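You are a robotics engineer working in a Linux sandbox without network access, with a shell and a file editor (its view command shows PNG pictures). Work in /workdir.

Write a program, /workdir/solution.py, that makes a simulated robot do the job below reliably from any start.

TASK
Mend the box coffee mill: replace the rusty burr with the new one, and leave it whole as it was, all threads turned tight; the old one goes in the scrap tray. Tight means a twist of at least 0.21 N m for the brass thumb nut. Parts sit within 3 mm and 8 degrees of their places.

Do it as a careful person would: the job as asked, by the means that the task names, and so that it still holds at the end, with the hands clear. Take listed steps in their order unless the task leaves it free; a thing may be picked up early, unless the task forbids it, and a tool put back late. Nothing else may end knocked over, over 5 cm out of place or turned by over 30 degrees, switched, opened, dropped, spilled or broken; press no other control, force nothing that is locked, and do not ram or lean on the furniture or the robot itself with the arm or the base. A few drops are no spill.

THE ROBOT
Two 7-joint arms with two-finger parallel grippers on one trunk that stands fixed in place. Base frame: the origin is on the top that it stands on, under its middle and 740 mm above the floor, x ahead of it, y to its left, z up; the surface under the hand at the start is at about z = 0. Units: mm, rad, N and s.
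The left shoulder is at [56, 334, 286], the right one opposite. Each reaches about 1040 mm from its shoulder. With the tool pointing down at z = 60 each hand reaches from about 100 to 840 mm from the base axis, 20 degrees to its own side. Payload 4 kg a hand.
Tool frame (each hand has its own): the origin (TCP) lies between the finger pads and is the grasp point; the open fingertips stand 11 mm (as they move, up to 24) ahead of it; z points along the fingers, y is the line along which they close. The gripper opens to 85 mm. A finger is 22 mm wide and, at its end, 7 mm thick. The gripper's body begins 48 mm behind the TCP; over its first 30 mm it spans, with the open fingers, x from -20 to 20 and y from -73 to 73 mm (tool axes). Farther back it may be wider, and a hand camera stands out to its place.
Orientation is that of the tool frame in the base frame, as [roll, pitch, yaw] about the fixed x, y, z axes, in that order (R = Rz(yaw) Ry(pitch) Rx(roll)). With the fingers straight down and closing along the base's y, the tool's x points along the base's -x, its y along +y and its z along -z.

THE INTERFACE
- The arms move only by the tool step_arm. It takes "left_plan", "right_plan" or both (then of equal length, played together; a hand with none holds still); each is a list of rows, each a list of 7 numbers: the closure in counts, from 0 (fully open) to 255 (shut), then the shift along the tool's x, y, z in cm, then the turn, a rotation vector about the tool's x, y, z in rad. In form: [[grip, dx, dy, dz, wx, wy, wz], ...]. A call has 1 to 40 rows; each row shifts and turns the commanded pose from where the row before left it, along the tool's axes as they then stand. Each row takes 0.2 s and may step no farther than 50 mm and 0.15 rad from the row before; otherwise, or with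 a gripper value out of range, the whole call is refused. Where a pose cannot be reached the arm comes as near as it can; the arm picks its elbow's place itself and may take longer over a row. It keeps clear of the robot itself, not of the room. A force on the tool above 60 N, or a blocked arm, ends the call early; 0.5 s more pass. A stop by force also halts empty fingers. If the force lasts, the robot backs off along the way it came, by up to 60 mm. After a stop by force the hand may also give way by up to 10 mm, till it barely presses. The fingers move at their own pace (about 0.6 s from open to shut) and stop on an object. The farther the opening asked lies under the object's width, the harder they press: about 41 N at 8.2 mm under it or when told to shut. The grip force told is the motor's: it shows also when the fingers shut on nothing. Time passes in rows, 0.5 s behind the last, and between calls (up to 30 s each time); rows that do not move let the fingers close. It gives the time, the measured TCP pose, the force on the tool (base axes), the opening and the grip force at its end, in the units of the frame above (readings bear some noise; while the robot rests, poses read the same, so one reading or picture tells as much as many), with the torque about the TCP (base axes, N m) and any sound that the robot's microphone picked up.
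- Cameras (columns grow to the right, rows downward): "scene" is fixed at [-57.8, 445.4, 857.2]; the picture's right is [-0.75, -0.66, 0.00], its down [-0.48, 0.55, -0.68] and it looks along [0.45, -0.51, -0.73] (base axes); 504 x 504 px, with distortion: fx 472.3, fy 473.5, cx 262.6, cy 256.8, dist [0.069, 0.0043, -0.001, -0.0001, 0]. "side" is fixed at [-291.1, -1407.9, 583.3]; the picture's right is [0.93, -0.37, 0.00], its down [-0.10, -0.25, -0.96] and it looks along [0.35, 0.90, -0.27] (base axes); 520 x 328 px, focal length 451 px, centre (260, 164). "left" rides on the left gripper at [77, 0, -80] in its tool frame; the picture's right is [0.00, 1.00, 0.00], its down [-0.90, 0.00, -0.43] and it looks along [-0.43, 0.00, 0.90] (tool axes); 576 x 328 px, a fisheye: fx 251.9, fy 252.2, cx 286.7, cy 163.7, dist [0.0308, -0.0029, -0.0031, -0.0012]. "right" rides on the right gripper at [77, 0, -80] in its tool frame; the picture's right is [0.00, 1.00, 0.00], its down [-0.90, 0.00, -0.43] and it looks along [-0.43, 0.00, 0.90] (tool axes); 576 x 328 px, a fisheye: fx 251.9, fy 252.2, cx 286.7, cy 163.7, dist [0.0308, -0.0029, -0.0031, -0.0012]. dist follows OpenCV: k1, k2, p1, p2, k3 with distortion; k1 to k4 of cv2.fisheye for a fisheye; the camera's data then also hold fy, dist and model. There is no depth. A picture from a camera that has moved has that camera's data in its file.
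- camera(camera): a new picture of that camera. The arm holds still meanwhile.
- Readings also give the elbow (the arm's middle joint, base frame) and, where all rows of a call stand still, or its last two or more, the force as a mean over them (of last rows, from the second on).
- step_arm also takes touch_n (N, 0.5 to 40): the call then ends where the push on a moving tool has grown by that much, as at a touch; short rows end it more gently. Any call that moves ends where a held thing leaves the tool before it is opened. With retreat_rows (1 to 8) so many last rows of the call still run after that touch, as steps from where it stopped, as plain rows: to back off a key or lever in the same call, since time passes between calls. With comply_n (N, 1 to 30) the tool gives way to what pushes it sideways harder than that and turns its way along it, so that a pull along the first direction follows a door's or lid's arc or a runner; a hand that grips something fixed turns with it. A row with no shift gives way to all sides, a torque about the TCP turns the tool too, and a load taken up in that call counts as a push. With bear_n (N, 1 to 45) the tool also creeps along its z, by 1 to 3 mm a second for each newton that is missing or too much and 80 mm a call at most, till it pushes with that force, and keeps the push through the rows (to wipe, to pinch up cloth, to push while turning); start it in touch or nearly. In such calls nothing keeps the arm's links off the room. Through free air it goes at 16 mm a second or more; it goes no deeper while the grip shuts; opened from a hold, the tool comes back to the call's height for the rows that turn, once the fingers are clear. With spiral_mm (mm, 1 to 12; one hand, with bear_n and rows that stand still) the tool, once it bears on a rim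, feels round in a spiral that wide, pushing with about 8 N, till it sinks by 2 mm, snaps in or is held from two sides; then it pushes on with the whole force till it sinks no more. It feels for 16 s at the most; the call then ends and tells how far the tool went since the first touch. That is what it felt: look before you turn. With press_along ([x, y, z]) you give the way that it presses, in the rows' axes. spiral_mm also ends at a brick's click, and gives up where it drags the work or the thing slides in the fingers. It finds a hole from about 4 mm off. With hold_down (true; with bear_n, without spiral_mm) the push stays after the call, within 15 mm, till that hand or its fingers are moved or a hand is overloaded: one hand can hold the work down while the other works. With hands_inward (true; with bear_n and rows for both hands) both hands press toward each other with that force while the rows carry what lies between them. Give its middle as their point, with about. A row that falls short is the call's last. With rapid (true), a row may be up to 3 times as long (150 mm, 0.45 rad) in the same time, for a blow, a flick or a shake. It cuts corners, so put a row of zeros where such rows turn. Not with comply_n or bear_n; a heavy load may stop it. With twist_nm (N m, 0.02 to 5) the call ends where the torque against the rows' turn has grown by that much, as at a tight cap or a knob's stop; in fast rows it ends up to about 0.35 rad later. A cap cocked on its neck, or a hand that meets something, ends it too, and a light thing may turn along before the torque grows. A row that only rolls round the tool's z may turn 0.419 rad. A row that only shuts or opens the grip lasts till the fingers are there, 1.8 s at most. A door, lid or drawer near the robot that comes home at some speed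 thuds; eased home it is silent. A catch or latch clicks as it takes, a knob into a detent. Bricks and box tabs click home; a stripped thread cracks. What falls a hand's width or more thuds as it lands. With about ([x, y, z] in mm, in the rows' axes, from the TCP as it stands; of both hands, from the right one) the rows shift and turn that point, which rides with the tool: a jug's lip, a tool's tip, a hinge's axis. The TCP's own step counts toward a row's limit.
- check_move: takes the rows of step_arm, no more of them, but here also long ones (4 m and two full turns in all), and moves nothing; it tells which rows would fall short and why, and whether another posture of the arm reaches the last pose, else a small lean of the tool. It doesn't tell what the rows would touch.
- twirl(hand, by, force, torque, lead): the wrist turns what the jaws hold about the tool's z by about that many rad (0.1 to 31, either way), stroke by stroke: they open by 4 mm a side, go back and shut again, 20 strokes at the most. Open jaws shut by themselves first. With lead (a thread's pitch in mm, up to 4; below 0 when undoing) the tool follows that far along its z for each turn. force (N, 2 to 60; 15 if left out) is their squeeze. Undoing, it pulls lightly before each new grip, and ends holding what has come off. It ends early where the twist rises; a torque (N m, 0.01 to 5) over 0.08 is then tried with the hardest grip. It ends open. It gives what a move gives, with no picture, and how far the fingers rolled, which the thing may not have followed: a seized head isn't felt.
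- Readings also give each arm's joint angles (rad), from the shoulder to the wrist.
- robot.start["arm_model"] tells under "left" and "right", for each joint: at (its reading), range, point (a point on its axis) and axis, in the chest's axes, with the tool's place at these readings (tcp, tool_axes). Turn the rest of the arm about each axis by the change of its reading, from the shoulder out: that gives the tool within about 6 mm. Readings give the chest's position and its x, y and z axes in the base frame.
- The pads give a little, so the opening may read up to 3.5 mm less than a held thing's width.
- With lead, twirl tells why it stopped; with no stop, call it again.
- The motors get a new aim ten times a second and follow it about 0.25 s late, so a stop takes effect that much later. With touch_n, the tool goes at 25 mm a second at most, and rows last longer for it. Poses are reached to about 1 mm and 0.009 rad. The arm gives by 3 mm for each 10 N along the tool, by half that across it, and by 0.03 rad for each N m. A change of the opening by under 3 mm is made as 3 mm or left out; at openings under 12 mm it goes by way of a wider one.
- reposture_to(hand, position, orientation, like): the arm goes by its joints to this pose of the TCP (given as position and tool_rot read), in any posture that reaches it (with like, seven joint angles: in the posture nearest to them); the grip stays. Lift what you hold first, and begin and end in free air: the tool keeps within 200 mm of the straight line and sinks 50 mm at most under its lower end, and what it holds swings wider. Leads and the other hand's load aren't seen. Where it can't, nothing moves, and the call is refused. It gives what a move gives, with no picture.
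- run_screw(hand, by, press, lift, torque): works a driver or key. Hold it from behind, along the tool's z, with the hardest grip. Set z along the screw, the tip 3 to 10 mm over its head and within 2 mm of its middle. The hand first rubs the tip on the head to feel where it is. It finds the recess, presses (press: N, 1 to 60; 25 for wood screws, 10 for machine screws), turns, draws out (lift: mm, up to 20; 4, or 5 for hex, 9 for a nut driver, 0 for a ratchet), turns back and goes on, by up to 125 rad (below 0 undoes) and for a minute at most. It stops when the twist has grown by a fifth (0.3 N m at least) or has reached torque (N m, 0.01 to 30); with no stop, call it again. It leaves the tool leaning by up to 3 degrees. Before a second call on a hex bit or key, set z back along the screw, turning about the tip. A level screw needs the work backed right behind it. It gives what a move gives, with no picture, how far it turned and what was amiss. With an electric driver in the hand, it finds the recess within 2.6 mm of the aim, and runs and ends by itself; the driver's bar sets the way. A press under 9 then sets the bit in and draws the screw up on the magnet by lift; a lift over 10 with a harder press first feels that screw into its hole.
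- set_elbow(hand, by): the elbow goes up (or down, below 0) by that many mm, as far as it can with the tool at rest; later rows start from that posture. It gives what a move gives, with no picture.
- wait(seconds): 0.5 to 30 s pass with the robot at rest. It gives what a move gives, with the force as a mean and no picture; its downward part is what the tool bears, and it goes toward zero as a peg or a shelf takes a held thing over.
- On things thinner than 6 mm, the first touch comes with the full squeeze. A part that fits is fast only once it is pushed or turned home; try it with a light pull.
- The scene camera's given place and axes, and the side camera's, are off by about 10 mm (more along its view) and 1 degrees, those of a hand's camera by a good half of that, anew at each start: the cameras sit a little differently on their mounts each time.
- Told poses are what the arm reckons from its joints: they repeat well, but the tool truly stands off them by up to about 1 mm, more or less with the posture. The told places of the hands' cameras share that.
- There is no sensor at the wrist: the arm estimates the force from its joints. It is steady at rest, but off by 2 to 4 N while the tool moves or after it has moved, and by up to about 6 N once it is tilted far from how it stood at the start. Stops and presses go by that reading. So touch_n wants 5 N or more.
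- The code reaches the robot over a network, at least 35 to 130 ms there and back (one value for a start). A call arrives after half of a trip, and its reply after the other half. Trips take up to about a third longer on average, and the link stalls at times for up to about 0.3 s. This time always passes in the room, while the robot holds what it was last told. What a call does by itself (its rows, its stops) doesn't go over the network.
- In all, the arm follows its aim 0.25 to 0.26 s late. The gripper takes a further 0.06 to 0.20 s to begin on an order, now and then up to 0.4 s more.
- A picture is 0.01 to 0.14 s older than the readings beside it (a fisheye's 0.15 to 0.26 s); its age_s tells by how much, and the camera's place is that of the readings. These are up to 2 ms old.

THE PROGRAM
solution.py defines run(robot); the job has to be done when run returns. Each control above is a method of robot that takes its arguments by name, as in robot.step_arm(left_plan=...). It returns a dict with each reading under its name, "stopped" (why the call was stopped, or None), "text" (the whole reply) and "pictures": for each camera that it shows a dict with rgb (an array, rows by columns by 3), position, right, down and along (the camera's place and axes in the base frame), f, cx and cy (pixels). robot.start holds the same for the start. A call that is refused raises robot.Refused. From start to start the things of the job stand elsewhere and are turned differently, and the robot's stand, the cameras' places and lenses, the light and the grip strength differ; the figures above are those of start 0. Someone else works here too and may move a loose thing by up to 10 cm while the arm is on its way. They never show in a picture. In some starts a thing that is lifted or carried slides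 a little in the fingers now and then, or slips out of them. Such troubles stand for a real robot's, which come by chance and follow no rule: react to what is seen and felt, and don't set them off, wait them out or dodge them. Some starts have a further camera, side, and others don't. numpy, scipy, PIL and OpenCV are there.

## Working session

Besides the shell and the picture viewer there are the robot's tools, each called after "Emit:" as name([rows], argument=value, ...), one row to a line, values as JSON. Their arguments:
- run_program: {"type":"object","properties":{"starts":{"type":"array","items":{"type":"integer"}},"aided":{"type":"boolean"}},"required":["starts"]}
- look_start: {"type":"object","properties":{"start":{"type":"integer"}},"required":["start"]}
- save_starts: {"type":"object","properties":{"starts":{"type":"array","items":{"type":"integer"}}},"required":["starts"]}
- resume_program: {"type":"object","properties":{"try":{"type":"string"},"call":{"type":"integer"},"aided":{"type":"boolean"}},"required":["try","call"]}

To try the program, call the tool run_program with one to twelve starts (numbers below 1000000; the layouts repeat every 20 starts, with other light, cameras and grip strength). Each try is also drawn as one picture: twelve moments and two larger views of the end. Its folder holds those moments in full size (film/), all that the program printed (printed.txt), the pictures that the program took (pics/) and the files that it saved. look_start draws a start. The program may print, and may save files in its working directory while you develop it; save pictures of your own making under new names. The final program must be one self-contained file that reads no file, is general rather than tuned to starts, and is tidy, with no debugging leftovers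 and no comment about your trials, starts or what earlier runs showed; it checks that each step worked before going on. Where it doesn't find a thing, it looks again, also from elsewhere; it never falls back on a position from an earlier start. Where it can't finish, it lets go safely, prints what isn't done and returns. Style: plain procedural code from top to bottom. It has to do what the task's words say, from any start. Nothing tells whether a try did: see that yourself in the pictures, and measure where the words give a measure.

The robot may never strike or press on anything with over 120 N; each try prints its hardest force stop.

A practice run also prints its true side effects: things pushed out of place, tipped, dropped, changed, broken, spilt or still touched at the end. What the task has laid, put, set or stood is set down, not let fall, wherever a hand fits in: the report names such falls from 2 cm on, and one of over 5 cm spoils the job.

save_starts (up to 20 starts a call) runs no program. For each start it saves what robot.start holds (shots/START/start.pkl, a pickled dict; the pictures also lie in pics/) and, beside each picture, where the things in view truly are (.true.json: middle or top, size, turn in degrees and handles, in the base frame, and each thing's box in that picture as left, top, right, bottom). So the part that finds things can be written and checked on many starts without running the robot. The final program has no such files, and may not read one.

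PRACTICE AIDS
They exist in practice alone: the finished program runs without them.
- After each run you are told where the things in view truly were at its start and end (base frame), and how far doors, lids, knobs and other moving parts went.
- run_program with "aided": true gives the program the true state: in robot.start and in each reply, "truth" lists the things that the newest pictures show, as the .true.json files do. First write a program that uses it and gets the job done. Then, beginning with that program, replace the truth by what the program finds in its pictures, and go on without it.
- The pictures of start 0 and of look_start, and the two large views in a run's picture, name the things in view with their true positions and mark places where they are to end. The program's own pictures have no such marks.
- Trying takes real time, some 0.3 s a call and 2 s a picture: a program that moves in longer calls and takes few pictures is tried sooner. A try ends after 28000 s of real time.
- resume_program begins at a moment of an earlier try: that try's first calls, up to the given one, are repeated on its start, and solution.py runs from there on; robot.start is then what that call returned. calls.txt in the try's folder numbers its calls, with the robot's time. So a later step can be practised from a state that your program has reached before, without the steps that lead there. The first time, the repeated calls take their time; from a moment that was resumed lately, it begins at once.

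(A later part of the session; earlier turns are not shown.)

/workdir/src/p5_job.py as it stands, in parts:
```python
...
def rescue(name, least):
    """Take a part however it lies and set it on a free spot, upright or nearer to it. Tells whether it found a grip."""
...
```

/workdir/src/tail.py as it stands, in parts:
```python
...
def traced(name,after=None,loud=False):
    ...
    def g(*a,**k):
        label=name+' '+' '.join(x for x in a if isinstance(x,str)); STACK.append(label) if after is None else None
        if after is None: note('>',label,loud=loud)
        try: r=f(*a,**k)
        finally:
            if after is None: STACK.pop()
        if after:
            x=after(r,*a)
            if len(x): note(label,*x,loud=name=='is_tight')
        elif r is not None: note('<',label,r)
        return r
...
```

Emit:
run_program(starts=[24,15,40,42,43,46,47,49,51,52,57,59], aided=true)

```text
start 24: the program ran to its end; ended at 462 s after 136 calls; force stops 0; side effects: mill body was pushed out of place; picture: runs/023_start24/film.png
truly, at the start (base frame, mm): new burr middle [210.0, 97.0, 20.0], turned -49.0 degrees; grinding ring middle [265.0, 230.0, 79.0], turned -90.0 degrees; brass hopper middle [265.0, 230.0, 110.0], turned -90.0 degrees; spacer sleeve middle [265.0, 230.0, 118.0], turned -90.0 degrees; crank handle middle [265.0, 216.0, 149.0], turned -90.0 degrees; brass thumb nut middle [265.0, 230.0, 157.0], turned -90.0 degrees; rusty burr middle [265.0, 230.0, 78.0], turned -90.0 degrees; scrap tray inside top [305.0, -100.0, 12.0], turned -90.0 degrees; box coffee mill leaflet middle [550.0, 230.0, 133.0], turned -90.0 degrees; scrap tray middle [305.0, -100.0, 20.0], turned -90.0 degrees; box mill body middle [265.0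, 230.0, 84.0], turned -90.0 degrees; filter jug lid middle [880.0, 140.0, 393.0], turned 40.0 degrees; box mill drawer middle [258.0, 230.0, 31.0], slid to 0.0 (shut 0.0, open 60.0); filter hopper middle [880.0, 140.0, 313.0], turned 40.0 degrees; green board middle [285.0, 230.0, 4.0], turned -90.0 degrees
truly, at the end (base frame, mm): new burr middle [199.0, 93.0, 20.0], turned -51.0 degrees; grinding ring middle [281.0, 117.0, 79.0], turned -83.0 degrees; brass hopper middle [281.0, 118.0, 110.0], turned -85.0 degrees; spacer sleeve middle [281.0, 118.0, 118.0], turned -84.0 degrees; crank handle middle [283.0, 104.0, 148.0], turned -82.0 degrees; brass thumb nut middle [377.0, 259.0, 17.0], turned -27.0 degrees; scrap tray inside top [305.0, -100.0, 12.0], turned -90.0 degrees; box mill body middle [281.0, 118.0, 84.0], turned -83.0 degrees; box mill drawer middle [274.0, 117.0, 31.0], slid to 0.0 (shut 0.0, open 60.0); scrap tray middle [305.0, -100.0, 20.0], turned -90.0 degrees; green board middle [285.0, 230.0, 4.0], turned -90.0 degrees; box coffee mill leaflet middle [550.0, 230.0, 133.0], turned -90.0 degrees; blue napkin middle [284.0, -321.0, 25.0], its own corners [[300.0, -289.0, 1.0], [394.0, -329.0, 1.0], [316.0, -270.0, 36.0], [164.0, -302.0, 30.0]], 18% lying open
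truly, parts that move: box mill drawer slides from 0 (shut) to 60 (open) mm: 0 at the start, 0 to 0 on the way, 0 at the end
[147|5] FELL nut out r 55 [111.9  28.4  17. ] tilt 0
[196|10] FELL crank out r 39 [ -0.  -15.3 148. ] tilt 3
[261|14] NOTE ['stopped in row 7 (right hand): the held thing left the tool; the commanded pose is now the measured one'] [294.1, 49.2, 205.7] 6.7 [-1.0, -0.8, -0.5]
Not done, from taking the mill apart on: the crank is not to be seen
[462|31] end real 1318

start 15: the program ran to its end; ended at 233 s after 90 calls; force stops 0; side effects: none; picture: runs/023_start15/film.png
truly, at the start (base frame, mm): new burr middle [237.0, 59.0, 20.0], turned -39.0 degrees; grinding ring middle [315.0, 230.0, 79.0], turned -90.0 degrees; brass hopper middle [315.0, 230.0, 110.0], turned -90.0 degrees; spacer sleeve middle [315.0, 230.0, 118.0], turned -90.0 degrees; crank handle middle [315.0, 216.0, 149.0], turned -90.0 degrees; brass thumb nut middle [315.0, 230.0, 157.0], turned -90.0 degrees; rusty burr middle [315.0, 230.0, 78.0], turned -90.0 degrees; scrap tray inside top [350.0, -16.0, 12.0], turned -145.0 degrees; scrap tray middle [350.0, -16.0, 20.0], turned -145.0 degrees; box mill body middle [315.0, 230.0, 84.0], turned -90.0 degrees; box mill drawer middle [308.0, 230.0, 31.0], slid to 0.0 (shut 0.0, open 60.0); green board middle [335.0, 230.0, 4.0], turned -90.0 degrees; box coffee mill leaflet middle [600.0, 230.0, 133.0], turned -90.0 degrees
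truly, at the end (base frame, mm): new burr middle [237.0, 59.0, 20.0], turned -39.0 degrees; grinding ring middle [315.0, 230.0, 79.0], turned -90.0 degrees; brass hopper middle [315.0, 230.0, 110.0], turned -90.0 degrees; spacer sleeve middle [315.0, 230.0, 118.0], turned -90.0 degrees; crank handle middle [315.0, 216.0, 148.0], turned -90.0 degrees; brass thumb nut middle [393.0, 218.0, 17.0], turned -138.0 degrees; scrap tray inside top [350.0, -16.0, 12.0], turned -145.0 degrees; scrap tray middle [350.0, -16.0, 20.0], turned -145.0 degrees; box mill body middle [315.0, 230.0, 84.0], turned -90.0 degrees; box mill drawer middle [308.0, 230.0, 31.0], slid to 0.0 (shut 0.0, open 60.0); green board middle [335.0, 230.0, 4.0], turned -90.0 degrees; blue napkin middle [334.0, -321.0, 25.0], its own corners [[350.0, -289.0, 1.0], [444.0, -329.0, 1.0], [366.0, -270.0, 36.0], [214.0, -302.0, 30.0]], 18% lying open; box coffee mill leaflet middle [600.0, 230.0, 133.0], turned -90.0 degrees
truly, parts that move: box mill drawer slides from 0 (shut) to 60 (open) mm: 0 at the start, 0 to 0 on the way, 0 at the end
[148|5] FELL nut out r 69 [ 77.4 -11.9  17. ] tilt 180
Not done, from taking the mill apart on: the nut is not to be seen
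[233|16] end real 571

start 40: the program ran to its end; ended at 378 s after 130 calls; force stops 0; side effects: none; picture: runs/023_start40/film.png
truly, at the start (base frame, mm): new burr middle [254.0, -111.0, 20.0], turned -8.0 degrees; grinding ring middle [315.0, 130.0, 79.0], turned -90.0 degrees; brass hopper middle [315.0, 130.0, 110.0], turned -90.0 degrees; spacer sleeve middle [315.0, 130.0, 118.0], turned -90.0 degrees; crank handle middle [315.0, 116.0, 149.0], turned -90.0 degrees; brass thumb nut middle [315.0, 130.0, 157.0], turned -90.0 degrees; scrap tray inside top [355.0, -200.0, 12.0], turned -90.0 degrees; scrap tray middle [355.0, -200.0, 20.0], turned -90.0 degrees; box mill body middle [315.0, 130.0, 84.0], turned -90.0 degrees; box mill drawer middle [308.0, 130.0, 31.0], slid to 0.0 (shut 0.0, open 60.0); green board middle [335.0, 130.0, 4.0], turned -90.0 degrees; box coffee mill leaflet middle [606.0, 127.0, 133.0], turned -89.0 degrees; blue napkin middle [334.0, -421.0, 25.0], its own corners [[350.0, -389.0, 1.0], [444.0, -429.0, 1.0], [366.0, -370.0, 36.0], [214.0, -402.0, 30.0]], 18% lying open
truly, at the end (base frame, mm): new burr middle [254.0, -111.0, 20.0], turned -9.0 degrees; grinding ring middle [317.0, 128.0, 79.0], turned -88.0 degrees; brass hopper middle [317.0, 128.0, 110.0], turned -88.0 degrees; spacer sleeve middle [317.0, 128.0, 118.0], turned -88.0 degrees; crank handle middle [354.0, -22.0, 23.0], turned -118.0 degrees; brass thumb nut middle [500.0, 82.0, 15.0], turned -56.0 degrees; rusty burr middle [317.0, 128.0, 78.0], turned -88.0 degrees; scrap tray inside top [355.0, -200.0, 12.0], turned -90.0 degrees; box mill body middle [317.0, 128.0, 84.0], turned -88.0 degrees; box mill drawer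 middle [310.0, 128.0, 31.0], slid to 0.0 (shut 0.0, open 60.0); green board middle [335.0, 130.0, 4.0], turned -90.0 degrees; scrap tray middle [355.0, -200.0, 20.0], turned -90.0 degrees; box coffee mill leaflet middle [606.0, 127.0, 133.0], turned -89.0 degrees
truly, parts that move: box mill drawer slides from 0 (shut) to 60 (open) mm: 0 at the start, 0 to 0 on the way, 0 at the end
[151|6] FELL nut out r 47 [183.8 -48.5  15. ] tilt 29
Not done, from taking the mill apart on: the nut is not to be seen
[378|32] end real 857

start 42: the program ran to its end; ended at 1016 s after 343 calls; force stops 0; side effects: mill burr old was dropped, not set down; picture: runs/023_start42/film.png
truly, at the start (base frame, mm): new burr middle [269.0, 14.0, 20.0], turned 86.0 degrees; grinding ring middle [315.0, 130.0, 79.0], turned -90.0 degrees; brass hopper middle [315.0, 130.0, 110.0], turned -90.0 degrees; spacer sleeve middle [315.0, 130.0, 118.0], turned -90.0 degrees; crank handle middle [315.0, 116.0, 149.0], turned -90.0 degrees; brass thumb nut middle [315.0, 130.0, 157.0], turned -90.0 degrees; scrap tray inside top [273.0, -176.0, 12.0], turned -171.0 degrees; box mill body middle [315.0, 130.0, 84.0], turned -90.0 degrees; box mill drawer middle [308.0, 130.0, 31.0], slid to 0.0 (shut 0.0, open 60.0); scrap tray middle [273.0, -176.0, 20.0], turned -171.0 degrees; green board middle [335.0, 130.0, 4.0], turned -90.0 degrees; box coffee mill leaflet middle [610.0, 118.0, 133.0], turned -90.0 degrees
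truly, at the end (base frame, mm): new burr middle [269.0, 14.0, 20.0], turned 86.0 degrees; grinding ring middle [314.0, 306.0, 21.0], turned -90.0 degrees; brass hopper middle [424.0, -54.0, 26.0], turned -85.0 degrees; spacer sleeve middle [421.0, 142.0, 24.0], turned -94.0 degrees; crank handle middle [354.0, -22.0, 23.0], turned -120.0 degrees; brass thumb nut middle [435.0, -145.0, 17.0], turned -175.0 degrees; rusty burr middle [303.0, 42.0, 20.0], turned -94.0 degrees; scrap tray inside top [273.0, -176.0, 12.0], turned -171.0 degrees; box mill body middle [315.0, 130.0, 84.0], turned -90.0 degrees; box mill drawer middle [308.0, 130.0, 31.0], slid to 0.0 (shut 0.0, open 60.0); green board middle [335.0, 130.0, 4.0], turned -90.0 degrees; scrap tray middle [273.0, -176.0, 20.0], turned -171.0 degrees; box coffee mill leaflet middle [610.0, 118.0, 133.0], turned -90.0 degrees
truly, parts that move: box mill drawer slides from 0 (shut) to 60 (open) mm: 0 at the start, 0 to 0 on the way, 0 at the end
[146|5] FELL nut out r 45 [ 19.3   1.9 114. ] tilt 90
[607|48] FELL old burr out r 47 [-11.4 -86.6  20. ] tilt 0
Not done, from scrapping the old burr on: the old burr could not be stood up
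[1016|88] end real 2055

start 43: the program ran to its end; ended at 256 s after 96 calls; force stops 0; side effects: none; picture: runs/023_start43/film.png
truly, at the start (base frame, mm): new burr middle [204.0, 53.0, 20.0], turned -123.0 degrees; grinding ring middle [265.0, 180.0, 79.0], turned -90.0 degrees; brass hopper middle [265.0, 180.0, 110.0], turned -90.0 degrees; spacer sleeve middle [265.0, 180.0, 118.0], turned -90.0 degrees; crank handle middle [265.0, 166.0, 149.0], turned -90.0 degrees; brass thumb nut middle [265.0, 180.0, 157.0], turned -90.0 degrees; scrap tray inside top [227.0, -93.0, 12.0], turned 70.0 degrees; box coffee mill leaflet middle [554.0, 159.0, 133.0], turned -91.0 degrees; box mill body middle [265.0, 180.0, 84.0], turned -90.0 degrees; scrap tray middle [227.0, -93.0, 20.0], turned 70.0 degrees; box mill drawer middle [258.0, 180.0, 31.0], slid to 0.0 (shut 0.0, open 60.0); green board middle [285.0, 180.0, 4.0], turned -90.0 degrees
truly, at the end (base frame, mm): new burr middle [204.0, 53.0, 20.0], turned -123.0 degrees; grinding ring middle [265.0, 180.0, 79.0], turned -90.0 degrees; brass hopper middle [265.0, 180.0, 110.0], turned -90.0 degrees; spacer sleeve middle [265.0, 180.0, 118.0], turned -90.0 degrees; crank handle middle [266.0, 166.0, 148.0], turned -89.0 degrees; brass thumb nut middle [450.0, 225.0, 16.0], turned -112.0 degrees; scrap tray inside top [227.0, -93.0, 12.0], turned 70.0 degrees; scrap tray middle [227.0, -93.0, 20.0], turned 70.0 degrees; box mill body middle [265.0, 180.0, 84.0], turned -90.0 degrees; box mill drawer middle [258.0, 180.0, 31.0], slid to 0.0 (shut 0.0, open 60.0); green board middle [285.0, 180.0, 4.0], turned -90.0 degrees; box coffee mill leaflet middle [555.0, 158.0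, 133.0], turned -91.0 degrees
truly, parts that move: box mill drawer slides from 0 (shut) to 60 (open) mm: 0 at the start, 0 to 0 on the way, 0 at the end
[144|5] FELL nut out r 60 [184.1  44.7  16. ] tilt 151
Not done, from taking the mill apart on: the nut is not to be seen
[256|19] end real 631

start 46: the program ran to its end; ended at 361 s after 151 calls; force stops 0; side effects: mill burr old was dropped, not set down; picture: runs/023_start46/film.png
truly, at the start (base frame, mm): new burr middle [206.0, -70.0, 20.0], turned 160.0 degrees; grinding ring middle [265.0, 180.0, 79.0], turned -90.0 degrees; brass hopper middle [265.0, 180.0, 110.0], turned -90.0 degrees; spacer sleeve middle [265.0, 180.0, 118.0], turned -90.0 degrees; crank handle middle [265.0, 166.0, 149.0], turned -90.0 degrees; brass thumb nut middle [265.0, 180.0, 157.0], turned -90.0 degrees; rusty burr middle [265.0, 180.0, 78.0], turned -90.0 degrees; scrap tray inside top [305.0, -150.0, 12.0], turned -90.0 degrees; scrap tray middle [305.0, -150.0, 20.0], turned -90.0 degrees; box coffee mill leaflet middle [558.0, 231.0, 133.0], turned -90.0 degrees; box mill body middle [265.0, 180.0, 84.0], turned -90.0 degrees; box mill drawer middle [258.0, 180.0, 31.0], slid to 0.0 (shut 0.0, open 60.0); green board middle [285.0, 180.0, 4.0], turned -90.0 degrees; instant coffee jar lid middle [870.0, 370.0, 256.0], turned 180.0 degrees
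truly, at the end (base frame, mm): new burr middle [206.0, -70.0, 20.0], turned 160.0 degrees; grinding ring middle [270.0, 351.0, 21.0], turned -89.0 degrees; brass hopper middle [268.0, 44.0, 26.0], turned -118.0 degrees; spacer sleeve middle [390.0, 141.0, 24.0], turned -91.0 degrees; crank handle middle [406.0, 82.0, 23.0], turned -167.0 degrees; brass thumb nut middle [390.0, 200.0, 17.0], turned -2.0 degrees; rusty burr middle [279.0, 100.0, 23.0], turned 92.0 degrees; scrap tray inside top [305.0, -150.0, 12.0], turned -90.0 degrees; box mill body middle [265.0, 180.0, 84.0], turned -90.0 degrees; box mill drawer middle [258.0, 180.0, 31.0], slid to 0.0 (shut 0.0, open 60.0); green board middle [285.0, 180.0, 4.0], turned -90.0 degrees; box coffee mill leaflet middle [560.0, 231.0, 133.0], turned -90.0 degrees; scrap tray middle [305.0, -150.0, 20.0], turned -90.0 degrees
truly, parts that move: box mill drawer slides from 0 (shut) to 60 (open) mm: 0 at the start, 0 to 0 on the way, 0 at the end
[143|5] FELL nut out r 7 [ -0.3   0.  164. ] tilt 0
[183|9] FELL crank out r 65 [140.6 -97.7  23. ] tilt 0
[324|20] FELL old burr out r 67 [ 13.7 -80.6  23. ] tilt 117
Not done, from scrapping the old burr on: the hand cannot get at the old burr
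[361|24] end real 879

start 47: the program ran to its end; ended at 259 s after 96 calls; force stops 0; side effects: none; picture: runs/023_start47/film.png
truly, at the start (base frame, mm): new burr middle [213.0, -226.0, 20.0], turned -136.0 degrees; grinding ring middle [265.0, 80.0, 79.0], turned -90.0 degrees; brass hopper middle [265.0, 80.0, 110.0], turned -90.0 degrees; spacer sleeve middle [265.0, 80.0, 118.0], turned -90.0 degrees; crank handle middle [265.0, 66.0, 149.0], turned -90.0 degrees; brass thumb nut middle [265.0, 80.0, 157.0], turned -90.0 degrees; rusty burr middle [265.0, 80.0, 78.0], turned -90.0 degrees; scrap tray inside top [305.0, -250.0, 12.0], turned -90.0 degrees; box mill body middle [265.0, 80.0, 84.0], turned -90.0 degrees; scrap tray middle [305.0, -250.0, 20.0], turned -90.0 degrees; box coffee mill leaflet middle [557.0, 22.0, 133.0], turned -90.0 degrees; box mill drawer middle [258.0, 80.0, 31.0], slid to 0.0 (shut 0.0, open 60.0); green board middle [285.0, 80.0, 4.0], turned -90.0 degrees; blue napkin middle [284.0, -471.0, 25.0], its own corners [[300.0, -439.0, 1.0], [394.0, -479.0, 1.0], [316.0, -420.0, 36.0], [164.0, -452.0, 30.0]], 18% lying open
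truly, at the end (base frame, mm): new burr middle [213.0, -226.0, 20.0], turned -136.0 degrees; grinding ring middle [265.0, 80.0, 79.0], turned -89.0 degrees; brass hopper middle [265.0, 80.0, 110.0], turned -89.0 degrees; spacer sleeve middle [265.0, 80.0, 118.0], turned -89.0 degrees; crank handle middle [265.0, 66.0, 148.0], turned -89.0 degrees; brass thumb nut middle [456.0, 135.0, 14.0], turned 87.0 degrees; rusty burr middle [265.0, 80.0, 78.0], turned -89.0 degrees; scrap tray inside top [305.0, -250.0, 12.0], turned -90.0 degrees; box mill body middle [265.0, 80.0, 84.0], turned -89.0 degrees; box mill drawer middle [258.0, 80.0, 31.0], slid to 0.0 (shut 0.0, open 60.0); green board middle [285.0, 80.0, 4.0], turned -90.0 degrees; box coffee mill leaflet middle [559.0, 22.0, 133.0], turned -91.0 degrees; scrap tray middle [305.0, -250.0, 20.0], turned -90.0 degrees
truly, parts that move: box mill drawer slides from 0 (shut) to 60 (open) mm: 0 at the start, 0 to 0 on the way, 0 at the end
[148|5] FELL nut out r 53 [190.8  55.1  14. ] tilt 90
Not done, from taking the mill apart on: the nut is not to be seen
[259|19] end real 633

start 49: the program ran to its end; ended at 699 s after 230 calls; force stops 0; side effects: none; picture: runs/023_start49/film.png
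truly, at the start (base frame, mm): new burr middle [191.0, 29.0, 20.0], turned -14.0 degrees; grinding ring middle [265.0, 180.0, 79.0], turned -90.0 degrees; brass hopper middle [265.0, 180.0, 110.0], turned -90.0 degrees; spacer sleeve middle [265.0, 180.0, 118.0], turned -90.0 degrees; crank handle middle [265.0, 166.0, 149.0], turned -90.0 degrees; brass thumb nut middle [265.0, 180.0, 157.0], turned -90.0 degrees; rusty burr middle [265.0, 180.0, 78.0], turned -90.0 degrees; scrap tray inside top [305.0, -150.0, 12.0], turned -90.0 degrees; box coffee mill leaflet middle [557.0, 175.0, 133.0], turned -88.0 degrees; scrap tray middle [305.0, -150.0, 20.0], turned -90.0 degrees; box mill body middle [265.0, 180.0, 84.0], turned -90.0 degrees; box mill drawer middle [258.0, 180.0, 31.0], slid to 0.0 (shut 0.0, open 60.0); green board middle [285.0, 180.0, 4.0], turned -90.0 degrees; instant coffee jar lid middle [870.0, 370.0, 256.0], turned 180.0 degrees; instant coffee jar middle [870.0, 370.0, 190.0], turned 180.0 degrees
truly, at the end (base frame, mm): new burr middle [191.0, 29.0, 20.0], turned -14.0 degrees; grinding ring middle [265.0, 180.0, 79.0], turned -90.0 degrees; brass hopper middle [368.0, -8.0, 26.0], turned -92.0 degrees; spacer sleeve middle [360.0, 95.0, 24.0], turned -115.0 degrees; crank handle middle [293.0, 25.0, 23.0], turned -119.0 degrees; brass thumb nut middle [387.0, -1.0, 26.0], turned -143.0 degrees; rusty burr middle [265.0, 180.0, 78.0], turned -90.0 degrees; scrap tray inside top [305.0, -150.0, 12.0], turned -90.0 degrees; scrap tray middle [305.0, -150.0, 20.0], turned -90.0 degrees; box coffee mill leaflet middle [557.0, 175.0, 133.0], turned -88.0 degrees; box mill body middle [265.0, 180.0, 84.0], turned -90.0 degrees; box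 mill drawer middle [258.0, 180.0, 31.0], slid to 0.0 (shut 0.0, open 60.0); green board middle [285.0, 180.0, 4.0], turned -90.0 degrees; blue napkin middle [284.0, -371.0, 25.0], its own corners [[300.0, -339.0, 1.0], [394.0, -379.0, 1.0], [316.0, -320.0, 36.0], [164.0, -352.0, 30.0]], 18% lying open
truly, parts that move: box mill drawer slides from 0 (shut) to 60 (open) mm: 0 at the start, 0 to 0 on the way, 0 at the end
[144|5] FELL nut out r 21 [ 20.7   6.3 113. ] tilt 104
Not done, from taking the mill apart on: the nut could not be stood up
[699|57] end real 1440

start 51: the program ran to its end; ended at 215 s after 89 calls; force stops 0; side effects: none; picture: runs/023_start51/film.png
truly, at the start (base frame, mm): new burr middle [202.0, -157.0, 20.0], turned -64.0 degrees; grinding ring middle [265.0, 30.0, 79.0], turned -90.0 degrees; brass hopper middle [265.0, 30.0, 110.0], turned -90.0 degrees; spacer sleeve middle [265.0, 30.0, 118.0], turned -90.0 degrees; crank handle middle [265.0, 16.0, 149.0], turned -90.0 degrees; brass thumb nut middle [265.0, 30.0, 157.0], turned -90.0 degrees; rusty burr middle [265.0, 30.0, 78.0], turned -90.0 degrees; scrap tray inside top [222.0, -272.0, 12.0], turned 92.0 degrees; box coffee mill leaflet middle [559.0, 50.0, 133.0], turned -90.0 degrees; box mill body middle [265.0, 30.0, 84.0], turned -90.0 degrees; blue napkin middle [284.0, -521.0, 25.0], its own corners [[300.0, -489.0, 1.0], [394.0, -529.0, 1.0], [316.0, -470.0, 36.0], [164.0, -502.0, 30.0]], 18% lying open; box mill drawer middle [258.0, 30.0, 31.0], slid to 0.0 (shut 0.0, open 60.0); scrap tray middle [222.0, -272.0, 20.0], turned 92.0 degrees; green board middle [285.0, 30.0, 4.0], turned -90.0 degrees
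truly, at the end (base frame, mm): new burr middle [202.0, -157.0, 20.0], turned -64.0 degrees; grinding ring middle [265.0, 27.0, 79.0], turned -89.0 degrees; brass hopper middle [265.0, 27.0, 110.0], turned -89.0 degrees; spacer sleeve middle [265.0, 27.0, 118.0], turned -89.0 degrees; crank handle middle [265.0, 13.0, 149.0], turned -88.0 degrees; brass thumb nut middle [391.0, 50.0, 17.0], turned -65.0 degrees; rusty burr middle [264.0, 26.0, 78.0], turned -89.0 degrees; scrap tray inside top [222.0, -272.0, 12.0], turned 92.0 degrees; box coffee mill leaflet middle [559.0, 50.0, 133.0], turned -90.0 degrees; box mill body middle [264.0, 27.0, 84.0], turned -89.0 degrees; box mill drawer middle [257.0, 26.0, 31.0], slid to 0.0 (shut 0.0, open 60.0); green board middle [285.0, 30.0, 4.0], turned -90.0 degrees; scrap tray middle [222.0, -272.0, 20.0], turned 92.0 degrees
truly, parts that move: box mill drawer slides from 0 (shut) to 60 (open) mm: 0 at the start, 0 to 0 on the way, 0 at the end
[149|5] FELL nut out r 20 [  0.1  -0.4 164. ] tilt 0
Not done, from taking the mill apart on: the nut binds on the shaft
[215|9] end real 543

start 52: the program ran to its end; ended at 849 s after 269 calls; force stops 0; side effects: none; picture: runs/023_start52/film.png
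truly, at the start (base frame, mm): new burr middle [183.0, -49.0, 20.0], turned -168.0 degrees; grinding ring middle [265.0, 230.0, 79.0], turned -90.0 degrees; brass hopper middle [265.0, 230.0, 110.0], turned -90.0 degrees; spacer sleeve middle [265.0, 230.0, 118.0], turned -90.0 degrees; crank handle middle [265.0, 216.0, 149.0], turned -90.0 degrees; brass thumb nut middle [265.0, 230.0, 157.0], turned -90.0 degrees; scrap tray inside top [305.0, -100.0, 12.0], turned -90.0 degrees; scrap tray middle [305.0, -100.0, 20.0], turned -90.0 degrees; box coffee mill leaflet middle [562.0, 213.0, 133.0], turned -91.0 degrees; box mill body middle [265.0, 230.0, 84.0], turned -90.0 degrees; box mill drawer middle [258.0, 230.0, 31.0], slid to 0.0 (shut 0.0, open 60.0); green board middle [285.0, 230.0, 4.0], turned -90.0 degrees; blue napkin middle [284.0, -321.0, 25.0], its own corners [[300.0, -289.0, 1.0], [394.0, -329.0, 1.0], [316.0, -270.0, 36.0], [164.0, -302.0, 30.0]], 18% lying open
truly, at the end (base frame, mm): new burr middle [183.0, -49.0, 20.0], turned -168.0 degrees; grinding ring middle [330.0, 50.0, 21.0], turned -89.0 degrees; brass hopper middle [235.0, 113.0, 26.0], turned -105.0 degrees; spacer sleeve middle [360.0, 140.0, 24.0], turned -119.0 degrees; crank handle middle [279.0, 82.0, 23.0], turned -119.0 degrees; brass thumb nut middle [256.0, 110.0, 26.0], turned -161.0 degrees; rusty burr middle [265.0, 230.0, 78.0], turned -90.0 degrees; scrap tray inside top [305.0, -100.0, 12.0], turned -90.0 degrees; box mill body middle [265.0, 230.0, 84.0], turned -90.0 degrees; box mill drawer middle [258.0, 230.0, 31.0], slid to 0.0 (shut 0.0, open 60.0); green board middle [285.0, 230.0, 4.0], turned -90.0 degrees; scrap tray middle [305.0, -100.0, 20.0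], turned -90.0 degrees; box coffee mill leaflet middle [562.0, 213.0, 133.0], turned -91.0 degrees
truly, parts that move: box mill drawer slides from 0 (shut) to 60 (open) mm: 0 at the start, 0 to 0 on the way, 0 at the end
[147|5] FELL nut out r 26 [ 21.4   2.4 113. ] tilt 103
Not done, from taking the mill apart on: the nut could not be stood up
[849|75] end real 1667

start 57: the program ran to its end; ended at 452 s after 154 calls; force stops 0; side effects: none; picture: runs/023_start57/film.png
truly, at the start (base frame, mm): new burr middle [265.0, -178.0, 20.0], turned 34.0 degrees; grinding ring middle [315.0, 80.0, 79.0], turned -90.0 degrees; brass hopper middle [315.0, 80.0, 110.0], turned -90.0 degrees; spacer sleeve middle [315.0, 80.0, 118.0], turned -90.0 degrees; crank handle middle [315.0, 66.0, 149.0], turned -90.0 degrees; brass thumb nut middle [315.0, 80.0, 157.0], turned -90.0 degrees; scrap tray inside top [355.0, -250.0, 12.0], turned -90.0 degrees; box coffee mill leaflet middle [612.0, 115.0, 133.0], turned -90.0 degrees; box mill body middle [315.0, 80.0, 84.0], turned -90.0 degrees; box mill drawer middle [308.0, 80.0, 31.0], slid to 0.0 (shut 0.0, open 60.0); scrap tray middle [355.0, -250.0, 20.0], turned -90.0 degrees; green board middle [335.0, 80.0, 4.0], turned -90.0 degrees
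truly, at the end (base frame, mm): new burr middle [265.0, -178.0, 20.0], turned 34.0 degrees; grinding ring middle [314.0, 80.0, 79.0], turned -91.0 degrees; brass hopper middle [314.0, 80.0, 110.0], turned -91.0 degrees; spacer sleeve middle [314.0, 80.0, 118.0], turned -91.0 degrees; crank handle middle [314.0, 66.0, 148.0], turned -91.0 degrees; brass thumb nut middle [257.0, -287.0, 22.0], turned 170.0 degrees; scrap tray inside top [355.0, -250.0, 12.0], turned -90.0 degrees; box mill body middle [315.0, 80.0, 84.0], turned -91.0 degrees; box mill drawer middle [308.0, 80.0, 31.0], slid to 0.0 (shut 0.0, open 60.0); green board middle [335.0, 80.0, 4.0], turned -90.0 degrees; scrap tray middle [355.0, -250.0, 20.0], turned -90.0 degrees; box coffee mill leaflet middle [612.0, 115.0, 133.0], turned -90.0 degrees
truly, parts that move: box mill drawer slides from 0 (shut) to 60 (open) mm: 0 at the start, 0 to 0 on the way, 0 at the end
[154|6] FELL nut out r 57 [105.2  -8.3  22. ] tilt 90
[212|10] NOTE ['stopped in row 11 (right hand): the held thing left the tool; the commanded pose is now the measured one'] [342.4, -100.4, 90.9] 14.3 [-0.5, 0.1, -0.8]
Not done, from taking the mill apart on: the nut is not to be seen
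[452|35] end real 992

start 59: the program ran to its end; ended at 774 s after 250 calls; force stops 0; side effects: none; picture: runs/023_start59/film.png
truly, at the start (base frame, mm): new burr middle [237.0, -236.0, 20.0], turned 17.0 degrees; grinding ring middle [315.0, 30.0, 79.0], turned -90.0 degrees; brass hopper middle [315.0, 30.0, 110.0], turned -90.0 degrees; spacer sleeve middle [315.0, 30.0, 118.0], turned -90.0 degrees; crank handle middle [315.0, 16.0, 149.0], turned -90.0 degrees; brass thumb nut middle [315.0, 30.0, 157.0], turned -90.0 degrees; rusty burr middle [315.0, 30.0, 78.0], turned -90.0 degrees; scrap tray inside top [355.0, -300.0, 12.0], turned -90.0 degrees; box coffee mill leaflet middle [609.0, 65.0, 133.0], turned -88.0 degrees; scrap tray middle [355.0, -300.0, 20.0], turned -90.0 degrees; box mill body middle [315.0, 30.0, 84.0], turned -90.0 degrees; box mill drawer middle [308.0, 30.0, 31.0], slid to 0.0 (shut 0.0, open 60.0); coffee bean jar lid middle [920.0, 100.0, 256.0], turned 180.0 degrees; green board middle [335.0, 30.0, 4.0], turned -90.0 degrees; filter jug lid middle [930.0, -60.0, 393.0], turned 40.0 degrees; filter hopper middle [930.0, -60.0, 313.0], turned 40.0 degrees
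truly, at the end (base frame, mm): new burr middle [237.0, -236.0, 20.0], turned 17.0 degrees; grinding ring middle [421.0, -130.0, 21.0], turned -118.0 degrees; brass hopper middle [251.0, -110.0, 26.0], turned -75.0 degrees; spacer sleeve middle [420.0, 34.0, 24.0], turned -105.0 degrees; crank handle middle [324.0, -127.0, 23.0], turned -117.0 degrees; brass thumb nut middle [264.0, -103.0, 24.0], turned 12.0 degrees; rusty burr middle [316.0, 29.0, 78.0], turned -89.0 degrees; scrap tray inside top [355.0, -300.0, 12.0], turned -90.0 degrees; box mill body middle [316.0, 29.0, 84.0], turned -89.0 degrees; box mill drawer middle [309.0, 29.0, 31.0], slid to 0.0 (shut 0.0, open 60.0); green board middle [335.0, 30.0, 4.0], turned -90.0 degrees; scrap tray middle [355.0, -300.0, 20.0], turned -90.0 degrees; box coffee mill leaflet middle [609.0, 65.0, 133.0], turned -88.0 degrees
truly, parts that move: box mill drawer slides from 0 (shut) to 60 (open) mm: 0 at the start, 0 to 0 on the way, 0 at the end
[149|6] FELL nut out r 37 [ 19.2   6.5 114. ] tilt 89
Not done, from taking the mill apart on: the nut could not be stood up
[774|65] end real 1566
```

```bash
cd /workdir && t(){ echo "=== $1"; sed -n '/FELL/,$p' runs/023_start$1/trace.txt | grep -v -E "travel|> look_round|> put_down|> approach|< approach|free_spot|spot_tray" | cut -c1-200 | sed 's/np.float64//g; s/np.int64//g; s/array//g' | head -$2; }; t 49 75; t 57 40
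```

```text
=== 49
[144|5] FELL nut out r 21 [ 20.7   6.3 113. ] tilt 104
[144|5] > recover nut
[148|5] > hunt nut
[150|6] strangers  []
[162|9] < look_round  [{'position': ([221.6, 209.8, 305.5]), 'dist': [(0.0308), (-0.0029), (-0.0031), (-0.0012)], 'axes': ([[ 0.3,  0.8,  0.4],
       [ 0.9, -0.3, -0.1],
       [-0. ,  0.4, -0.9]]), 'focal': ([251.9, 252.2]), 'centre': ([286.7, 163.7]), 'pixels': ([[[  0,   0],
        [  1,   0],
        [  2,   0],
        ...,
        [573,   0],
        [574,   0],
        [575,   0]],

       [[  0,   1],
        [  1,   1],
        [  2,   1],
        ...,
        [573,   1],
        [574,   1],
        [575,   1]],

       [[  0,   2],
        [  1,   2],
        [  2,   2],
        ...,
        [573,   2],
        [574,   2],
        [575,   2]],

       ...,

       [[  0, 325],
        [  1, 325],
        [  2, 325],
        ...,
        [573, 325],
        [574, 325],
        [575, 325]],

       [[  0, 326],
        [  1, 326],
        [  2, 326],
        ...,
        [573, 326],
        [574, 326],
        [575, 326]],

       [[  0, 327],
        [  1, 327],
        [  2, 327],
        ...,
        [573, 327],
        [574, 327],
        [575, 327]]], shape=(328, 576, 2)), 'clear': ([[0., 0., 0., ..., 0., 0., 0.],
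       [0., 0., 0., ..., 0., 0., 0.],
       [0., 0., 0., ..., 0., 0., 0.],
       ...,
       [0., 0., 0., ..., 0., 0., 0.],
       [0., 0., 0., ..., 0., 0., 0.],
       [0., 0., 0., ..., 0., 0., 0.]], shape=(328, 576), dtype=float32), 'redness': ([[0.4, 0.3, 0.3, ..., 0.2, 0.3, 0.3],
       [0.4, 0.3, 0.3, ..., 0.3, 0.3, 0.3],
       [0.4, 0.4, 0.3, ..., 0.3, 0.3, 0.3],
       ...,
       [0.3, 0.3, 0.3, ..., 0.3, 0.3, 0.3],
       [0.3, 0.3, 0.3, ..., 0.3, 0.3, 0.3],
       [0.2, 0.3, 0.3, ..., 0.3, 0.3, 0.3]], shape=(328, 576), dtype=float32), 'blueness': ([[0.3, 0.3, 0.3, ..., 0.3, 0.3, 0.3],
       [0.3, 0.3, 0.3, ..., 0.3, 0.3, 0.3],
       [0.3, 0.3, 0.3, ..., 0.3, 0.3, 0.3],
       ...,
       [0.3, 0.3, 0.3, ..., 0.3, 0.3, 0.3],
       [0.3, 0.3, 0.3, ..., 0.3, 0.3, 0.3],
       [0.3, 0.3, 0.3, ..., 0.3, 0.3, 0.3]], shape=(328, 576), dtype=float32), 'light': ([[-3.3, -3.3, -3.3, ..., -3.2, -3.2, -3.2],
       [-3.3, -3.3, -3.3, ..., -3.2, -3.2, -3.2],
       [-3.3, -3.3, -3.3, ..., -3.3, -3.3, -3.3],
=== 57
[154|6] FELL nut out r 57 [105.2  -8.3  22. ] tilt 90
[154|6] > recover nut
[158|6] > hunt nut
[161|7] strangers  [[420.0, 74.0]]
[173|10] < look_round  [{'position': ([348.4, 100. , 304.7]), 'dist': [(0.0308), (-0.0029), (-0.0031), (-0.0012)], 'axes': ([[ 0.3,  0.9,  0.4],
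       [ 0.9, -0.3, -0.1],
       [-0. ,  0.4, -0.9]]), 'focal': ([251.9, 252.2]), 'centre': ([286.7, 163.7]), 'pixels': ([[[  0,   0],
        [  1,   0],
        [  2,   0],
        ...,
        [573,   0],
        [574,   0],
        [575,   0]],

       [[  0,   1],
        [  1,   1],
        [  2,   1],
        ...,
        [573,   1],
        [574,   1],
        [575,   1]],

       [[  0,   2],
        [  1,   2],
        [  2,   2],
        ...,
        [573,   2],
        [574,   2],
        [575,   2]],

       ...,

       [[  0, 325],
        [  1, 325],
        [  2, 325],
        ...,
        [573, 325],
        [574, 325],
        [575, 325]],
```

```bash
cd /workdir && t(){ echo "=== $1"; sed -n "/FELL $3/,\$p" runs/023_start$1/trace.txt | grep -v -E "travel|> look_round|> put_down|> approach|< approach|free_spot|spot_tray" | cut -c1-200 | sed 's/np.float64//g; s/np.int64//g; s/array//g' | head -$2; }; t 15 14 nut; t 24 32 crank; t 42 24 old; t 51 14 nut; t 40 22 nut
```

```text
=== 15
[148|5] FELL nut out r 69 [ 77.4 -11.9  17. ] tilt 180
[148|5] > recover nut
[152|5] > hunt nut
[155|6] strangers  [[397.0, 218.0]]
[155|6] < look_round  []
[167|9] < look_round  [{'position': ([243.7, 256.2, 304.5]), 'dist': [(0.0308), (-0.0029), (-0.0031), (-0.0012)], 'axes': ([[ 0.3,  0.8,  0.4],
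       [ 0.9, -0.3, -0.1],
       [ 0. ,  0.4, -0.9]]), 'focal': ([251.9, 252.2]), 'centre': ([286.7, 163.7]), 'pixels': ([[[  0,   0],
        [  1,   0],
        [  2,   0],
        ...,
        [573,   0],
        [574,   0],
        [575,   0]],
=== 24
[196|10] FELL crank out r 39 [ -0.  -15.3 148. ] tilt 3
[196|10] > recover crank
[200|10] > hunt crank
[202|11] strangers  [[254.0, 322.0], [253.0, 157.0]]
[215|14] < look_round  [{'position': ([180.9, 183.7, 305.3]), 'dist': [(0.0308), (-0.0029), (-0.0031), (-0.0012)], 'axes': ([[ 0.3,  0.8,  0.4],
       [ 0.9, -0.3, -0.1],
       [-0. ,  0.4, -0.9]]), 'focal': ([251.9, 252.2]), 'centre': ([286.7, 163.7]), 'pixels': ([[[  0,   0],
        [  1,   0],
        [  2,   0],
        ...,
        [573,   0],
        [574,   0],
        [575,   0]],

       [[  0,   1],
        [  1,   1],
        [  2,   1],
        ...,
        [573,   1],
        [574,   1],
        [575,   1]],

       [[  0,   2],
        [  1,   2],
        [  2,   2],
        ...,
        [573,   2],
        [574,   2],
        [575,   2]],

       ...,

=== 42
[607|48] FELL old burr out r 47 [-11.4 -86.6  20. ] tilt 0
[607|48] > recover old burr
[611|48] > hunt old burr
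[613|49] strangers  [[302.0, 41.0]]
[625|52] < look_round  [{'position': ([229.8,  67.8, 305.4]), 'dist': [(0.0308), (-0.0029), (-0.0031), (-0.0012)], 'axes': ([[ 0.3,  0.8,  0.4],
       [ 0.9, -0.3, -0.1],
       [-0. ,  0.4, -0.9]]), 'focal': ([251.9, 252.2]), 'centre': ([286.7, 163.7]), 'pixels': ([[[  0,   0],
        [  1,   0],
        [  2,   0],
        ...,
        [573,   0],
        [574,   0],
        [575,   0]],

       [[  0,   1],
        [  1,   1],
        [  2,   1],
        ...,
        [573,   1],
        [574,   1],
        [575,   1]],

       [[  0,   2],
        [  1,   2],
=== 51
[149|5] FELL nut out r 20 [  0.1  -0.4 164. ] tilt 0
[149|5] > recover nut
[153|5] > hunt nut
[156|6] strangers  []
[167|9] < look_round  [{'position': ([221.7,  61.2, 305.4]), 'dist': [(0.0308), (-0.0029), (-0.0031), (-0.0012)], 'axes': ([[ 0.3,  0.9,  0.4],
       [ 0.9, -0.3, -0.1],
       [-0. ,  0.4, -0.9]]), 'focal': ([251.9, 252.2]), 'centre': ([286.7, 163.7]), 'pixels': ([[[  0,   0],
        [  1,   0],
        [  2,   0],
        ...,
        [573,   0],
        [574,   0],
        [575,   0]],

=== 40
[151|6] FELL nut out r 47 [183.8 -48.5  15. ] tilt 29
[151|6] > recover nut
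[155|6] > hunt nut
[158|7] strangers  []
[170|10] < look_round  [{'position': ([305.8, 159.7, 305. ]), 'dist': [(0.0308), (-0.0029), (-0.0031), (-0.0012)], 'axes': ([[ 0.3,  0.8,  0.4],
       [ 0.9, -0.3, -0.1],
       [-0. ,  0.4, -0.9]]), 'focal': ([251.9, 252.2]), 'centre': ([286.7, 163.7]), 'pixels': ([[[  0,   0],
        [  1,   0],
        [  2,   0],
        ...,
        [573,   0],
        [574,   0],
        [575,   0]],

       [[  0,   1],
        [  1,   1],
        [  2,   1],
        ...,
        [573,   1],
        [574,   1],
        [575,   1]],
```

```bash
cd /workdir && sed -i "s/        elif r is not None: note('<',label,r)/        elif r is not None: note('<',label,len(r) if isinstance(r,list) else r)/" src/tail.py && cat > tr <<'E'
#!/bin/bash
# tr run_dir from_pattern lines
sed -n "/$2/,\$p" runs/$1/trace.txt | grep -E '^\[[0-9]+\|' | grep -v -E "travel|look_round|> put_down|> approach|< approach|free_spot|spot_tray|> hunt|> pick_up|> set_aside|< set_aside|> rescue|< rescue.*True|check_mill  True|roll  |bear  " | sed 's/np.float64//g; s/np.int64//g; s/array//g; s/  */ /g' | cut -c1-170 | head -${3:-40}
E
chmod +x tr; for a in "49 nut 46" "57 nut 16" "15 nut 8" "24 crank 14" "42 old 14" "51 nut 10" "40 nut 12"; do set -- $a; echo == $1; ./tr 023_start$1 "FELL $2" $3; done
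```

```text
== 49
[144|5] FELL nut out r 21 [ 20.7 6.3 113. ] tilt 104
[144|5] > recover nut
[150|6] strangers []
[162|9] fit_anyhow nut [294. 183.8 176.2] 51.94 0.68 [286.2 185.1 113.5] tilt 84 h -164 true [[285.0, 186.0, 113.0], 104]
[162|9] choose_grip nut 1.0 None
[162|9] < rescue nut False
[184|10] check_on_shaft crank True 0.7 err [ 0.4 -1.1 1. ] tilt 0/2 h -89/-89
[190|10] descend True [ 0.1 0. -0.1] [-1.2, 0.2, 1.7]
[191|10] seize crank True 22.0 34.8 [-2.0, 0.7, 1.3] yaw -89
[200|10] lower -0.35 [-1.0, 0.1, 2.7] xy [-0.6 0.5]
[202|11] recognise crank True 0.79 err [-0.6 -1.1 0. ] tilt 0/0 h -119/-119
[209|12] strangers []
[222|15] fit_anyhow nut [294.4 187.5 112.7] 58.57 0.66 [286. 184.9 113.3] tilt 83 h -164 true [[285.0, 186.0, 113.0], 104]
[222|15] choose_grip nut 1.0 None
[222|15] < rescue nut False
[241|16] check_on_shaft sleeve True 0.7 err [-0.6 -0.9 0. ] tilt 0/0 h 90/-88
[246|16] descend True [ 0.2 -0.2 -0.3] [-0.6, -1.2, 0.7]
[247|16] seize sleeve True 19.1 31.6 [-2.0, 1.1, 1.0] yaw -160
[257|16] lower -0.2 [0.3, 0.9, 1.5] xy [-0.2 -0.2]
[259|17] recognise sleeve True 0.94 err [-0. -0.7 0. ] tilt 0/0 h 61/-115
[264|18] strangers []
[279|21] fit_anyhow nut [294.3 187.4 112.2] 37.65 0.62 [284.9 185.8 110.4] tilt 57 h -160 true [[285.0, 187.0, 110.0], 125]
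[279|21] choose_grip nut 1.0 None
[279|21] < rescue nut False
[298|22] check_on_shaft hopper True 0.78 err [-1.1 -0.9 0. ] tilt 0/0 h 60/-90
[304|22] descend True [ 0.3 -0.4 0.8] [-0.3, 0.5, 0.9]
[306|22] seize hopper True 78.5 41.7 [-1.0, 0.6, 1.6] yaw -100
[317|22] lower -0.05 [-0.8, -0.3, -0.2] xy [ 0.8 -0.2]
[319|23] recognise hopper True 0.77 err [ 0.4 -1. 0. ] tilt 0/0 h 60/-89
[325|24] strangers []
[338|27] fit_anyhow nut [291.7 188.3 105.7] -3.65 0.25 [263.6 180.8 102.9] tilt 9 h 92 true [[381.0, -2.0, 26.0], 126]
[367|30] fit_anyhow nut [264.9 179.1 8. ] 2.28 0.25 [264.8 178.8 83.2] tilt 4 h 112 true [[381.0, -2.0, 26.0], 126]
[397|33] fit_anyhow nut [361.4 -10. 8. ] 67.05 0.69 [380.6 -2.9 27.1] tilt 55 h -159 true [[381.0, -2.0, 26.0], 126]
[397|33] choose_grip nut -3.0 (([376. , -4.6, 40.1]), (20.0), 5, 27, 41, (60))
[428|33] descend False [-0.2 -0.1 20.5] [0.1, -0.9, 0.4]
[433|34] strangers []
[445|37] fit_anyhow nut [387.3 -0.3 22.2] 50.83 0.69 [381. -2.8 27.8] tilt 56 h -159 true [[381.0, -2.0, 26.0], 127]
[445|37] choose_grip nut -3.0 (([376.4, -4.5, 40.8]), (20.0), 5, 27, 41, (60))
[474|37] descend False [ 0.6 0.4 19.7] [-1.5, 0.5, 1.3]
[480|38] strangers []
[492|41] fit_anyhow nut [387.7 -0.2 23. ] 50.73 0.69 [381.1 -2.8 27.4] tilt 55 h -158 true [[381.0, -2.0, 26.0], 127]
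[492|41] choose_grip nut -3.0 (([376.5, -4.5, 40.4]), (20.0), 5, 27, 41, (60))
[517|41] descend False [ 0.7 0.8 20.4] [-1.4, -0.5, 0.3]
[522|42] strangers []
[534|45] fit_anyhow nut [387.7 -0.1 22.5] 50.65 0.69 [380.8 -2.8 27. ] tilt 55 h -157 true [[381.0, -2.0, 26.0], 127]
[534|45] choose_grip nut -3.0 (([376.2, -4.4, 40. ]), (20.0), 5, 27, 41, (60))
== 57
[154|6] FELL nut out r 57 [105.2 -8.3 22. ] tilt 90
[154|6] > recover nut
[161|7] strangers [[420.0, 74.0]]
[173|10] fit_anyhow nut [420.2 74. 25. ] 100.41 0.65 [421.6 74.3 20.4] tilt 91 h -157 true [[421.0, 73.0, 22.0], 90]
[173|10] choose_grip nut -3.0 (([423.3, 74.9, 40.8]), (20.0), 5, 27, 41, (70))
[200|10] descend True [-0. 0.1 -0.5] [-1.0, 0.4, 1.9]
[202|10] seize nut True 27.6 43.2 [-0.5, 1.2, 1.6] yaw 20
[212|10] NOTE ['stopped in row 11 (right hand): the held thing left the tool; the commanded pose is now the measured one'] [342.4, -100.4, 90.9] 14.3 [-0.5, 0.1, -0.8]
[216|11] strangers [[323.0, -126.0]]
[228|14] fit_anyhow nut [ 323. -126.4 25. ] 115.06 0.7 [ 324.7 -127.2 20.6] tilt 90 h -101 true [[324.0, -128.0, 22.0], 90]
[228|14] choose_grip nut -3.0 (([ 324.9, -125.8, 37. ]), (-280.0), 5, 27, 41, (70))
[249|14] descend True [-0.4 -0.4 -0.1] [-1.0, 0.3, 1.8]
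[250|14] seize nut True 27.6 42.9 [-1.1, 0.1, 1.7] yaw -280
[262|14] lower 0.08 [-0.8, 1.1, 0.1] xy [ 0.2 -0.1]
[269|15] strangers [[373.0, -143.0]]
[286|18] fit_anyhow nut [ 373.1 -142.9 25. ] 169.4 0.84 [ 373.4 -143.4 15.6] tilt 178 h 77 true [[372.0, -144.0, 17.0], 180]
== 15
[148|5] FELL nut out r 69 [ 77.4 -11.9 17. ] tilt 180
[148|5] > recover nut
[155|6] strangers [[397.0, 218.0]]
[167|9] fit_anyhow nut [315.6 229.9 8. ] 13.61 0.41 [332.5 223.9 108.9] tilt 45 h 149 true [[393.0, 218.0, 17.0], 180]
[199|12] fit_anyhow nut [348.2 -16.2 8. ] 0.93 0.29 [378. 34.2 20.1] tilt 119 h -140 true [[393.0, 218.0, 17.0], 180]
[218|13] strangers [[396.0, 216.0]]
[222|14] strangers [[395.0, 217.0]]
[225|15] strangers []
== 24
[196|10] FELL crank out r 39 [ -0. -15.3 148. ] tilt 3
[196|10] > recover crank
[202|11] strangers [[254.0, 322.0], [253.0, 157.0]]
[215|14] fit_anyhow crank [252.9 156.6 25. ] 110.74 0.46 [265.8 213.9 150. ] tilt 11 h -88 true [[265.0, 216.0, 148.0], 3]
[215|14] choose_grip crank 1.0 (([264.9, 163.2, 160.3]), (-90.0), 5, 20, 34, (-5))
[254|14] descend True [-0.3 -0.2 0.9] [0.7, 0.0, -0.7]
[255|14] seize crank True 19.6 44.9 [0.8, 0.0, -0.6] yaw -90
[261|14] NOTE ['stopped in row 7 (right hand): the held thing left the tool; the commanded pose is now the measured one'] [294.1, 49.2, 205.7] 6.7 [-1.0, -0.8, -0.5]
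[265|15] strangers [[283.0, 104.0]]
[277|18] fit_anyhow crank [283.3 104. 25. ] -0.15 0.3 [323.3 125.4 35.5] tilt 3 h 48 true [[283.0, 104.0, 148.0], 4]
[323|21] fit_anyhow crank [265. 231.3 8. ] -16.24 0.26 [220.1 174.3 26.6] tilt 89 h 8 true [[283.0, 104.0, 148.0], 4]
[369|24] fit_anyhow crank [303.3 -99.1 8. ] 46.16 0.38 [ 336.1 -101.4 20.7] tilt 90 h 179 true [[283.0, 104.0, 148.0], 4]
[408|25] strangers [[284.0, 102.0]]
[411|26] strangers [[284.0, 104.0]]
== 42
[607|48] FELL old burr out r 47 [-11.4 -86.6 20. ] tilt 0
[607|48] > recover old burr
[613|49] strangers [[302.0, 41.0]]
[625|52] fit_anyhow old burr [302.3 41.2 25. ] 205.49 0.82 [303.3 41.2 22.4] tilt 1 h 142 true [[303.0, 42.0, 20.0], 0]
[625|52] choose_grip old burr -3.0 (([303.3, 46.1, 34.6]), (-90.0), 5, 36, 50, (5))
[648|52] descend False [ 0.3 -0.2 21.2] [0.5, -1.2, 2.8]
[652|53] strangers [[302.0, 42.0]]
[665|56] fit_anyhow old burr [302.1 42.2 25. ] 208.5 0.82 [302.6 41.2 20.3] tilt 2 h 63 true [[303.0, 42.0, 20.0], 0]
[665|56] choose_grip old burr -3.0 (([302.6, 45.8, 36.4]), (-90.0), 5, 36, 50, (5))
[689|56] descend False [ 0.6 -0.3 19.3] [0.5, 0.1, 2.7]
[693|57] strangers [[302.0, 42.0]]
[706|60] fit_anyhow old burr [301.6 42.3 25. ] 209.19 0.82 [302.8 41.2 20.6] tilt 2 h 55 true [[303.0, 42.0, 20.0], 0]
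[706|60] choose_grip old burr -3.0 (([302.8, 45.8, 36.8]), (-90.0), 5, 36, 50, (5))
[732|60] descend False [ 0.8 -0.6 21.5] [-0.7, 0.1, 0.5]
== 51
[149|5] FELL nut out r 20 [ 0.1 -0.4 164. ] tilt 0
[149|5] > recover nut
[156|6] strangers []
[167|9] fit_anyhow nut [293.9 34.7 175.8] 80.15 0.77 [264.3 29.9 162.8] tilt 4 h 8 true [[265.0, 30.0, 164.0], 0]
[167|9] choose_grip nut 1.0 (([265.7, 30.1, 179.3]), (10.0), 5, 27, 41, (0))
[194|9] descend True [-0.5 0.2 -0.6] [-1.0, 1.1, 0.1]
[195|9] seize nut True 27.2 46.3 [-1.2, -1.6, 1.6] yaw 10
[210|9] lower -1.12 [-1.5, 0.0, 2.4] xy [0.3 0.8]
[215|9] end real 543
== 40
[151|6] FELL nut out r 47 [183.8 -48.5 15. ] tilt 29
[151|6] > recover nut
[158|7] strangers []
[170|10] fit_anyhow nut [378.3 134.6 175.5] 14.0 0.43 [327.2 101.8 120.3] tilt 24 h 81 true [[500.0, 82.0, 15.0], 29]
[200|13] fit_anyhow nut [316.2 130.5 8. ] 22.55 0.5 [334.9 104.8 118.4] tilt 37 h 71 true [[500.0, 82.0, 15.0], 29]
[200|13] choose_grip nut 1.0 None
[200|13] < rescue nut False
[222|14] check_on_shaft crank True 0.59 err [0.7 0.3 1. ] tilt 0/3 h -88/-88
[228|14] descend True [-0.3 -0.3 -0.5] [0.3, -0.5, 0.5]
[229|14] seize crank True 22.1 35.4 [0.9, -0.5, 0.9] yaw -88
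[238|14] lower -0.12 [-0.5, -1.6, 1.3] xy [ 0.4 -0.5]
[240|15] recognise crank True 0.78 err [-0.2 0.1 0. ] tilt 0/0 h -118/-118
```

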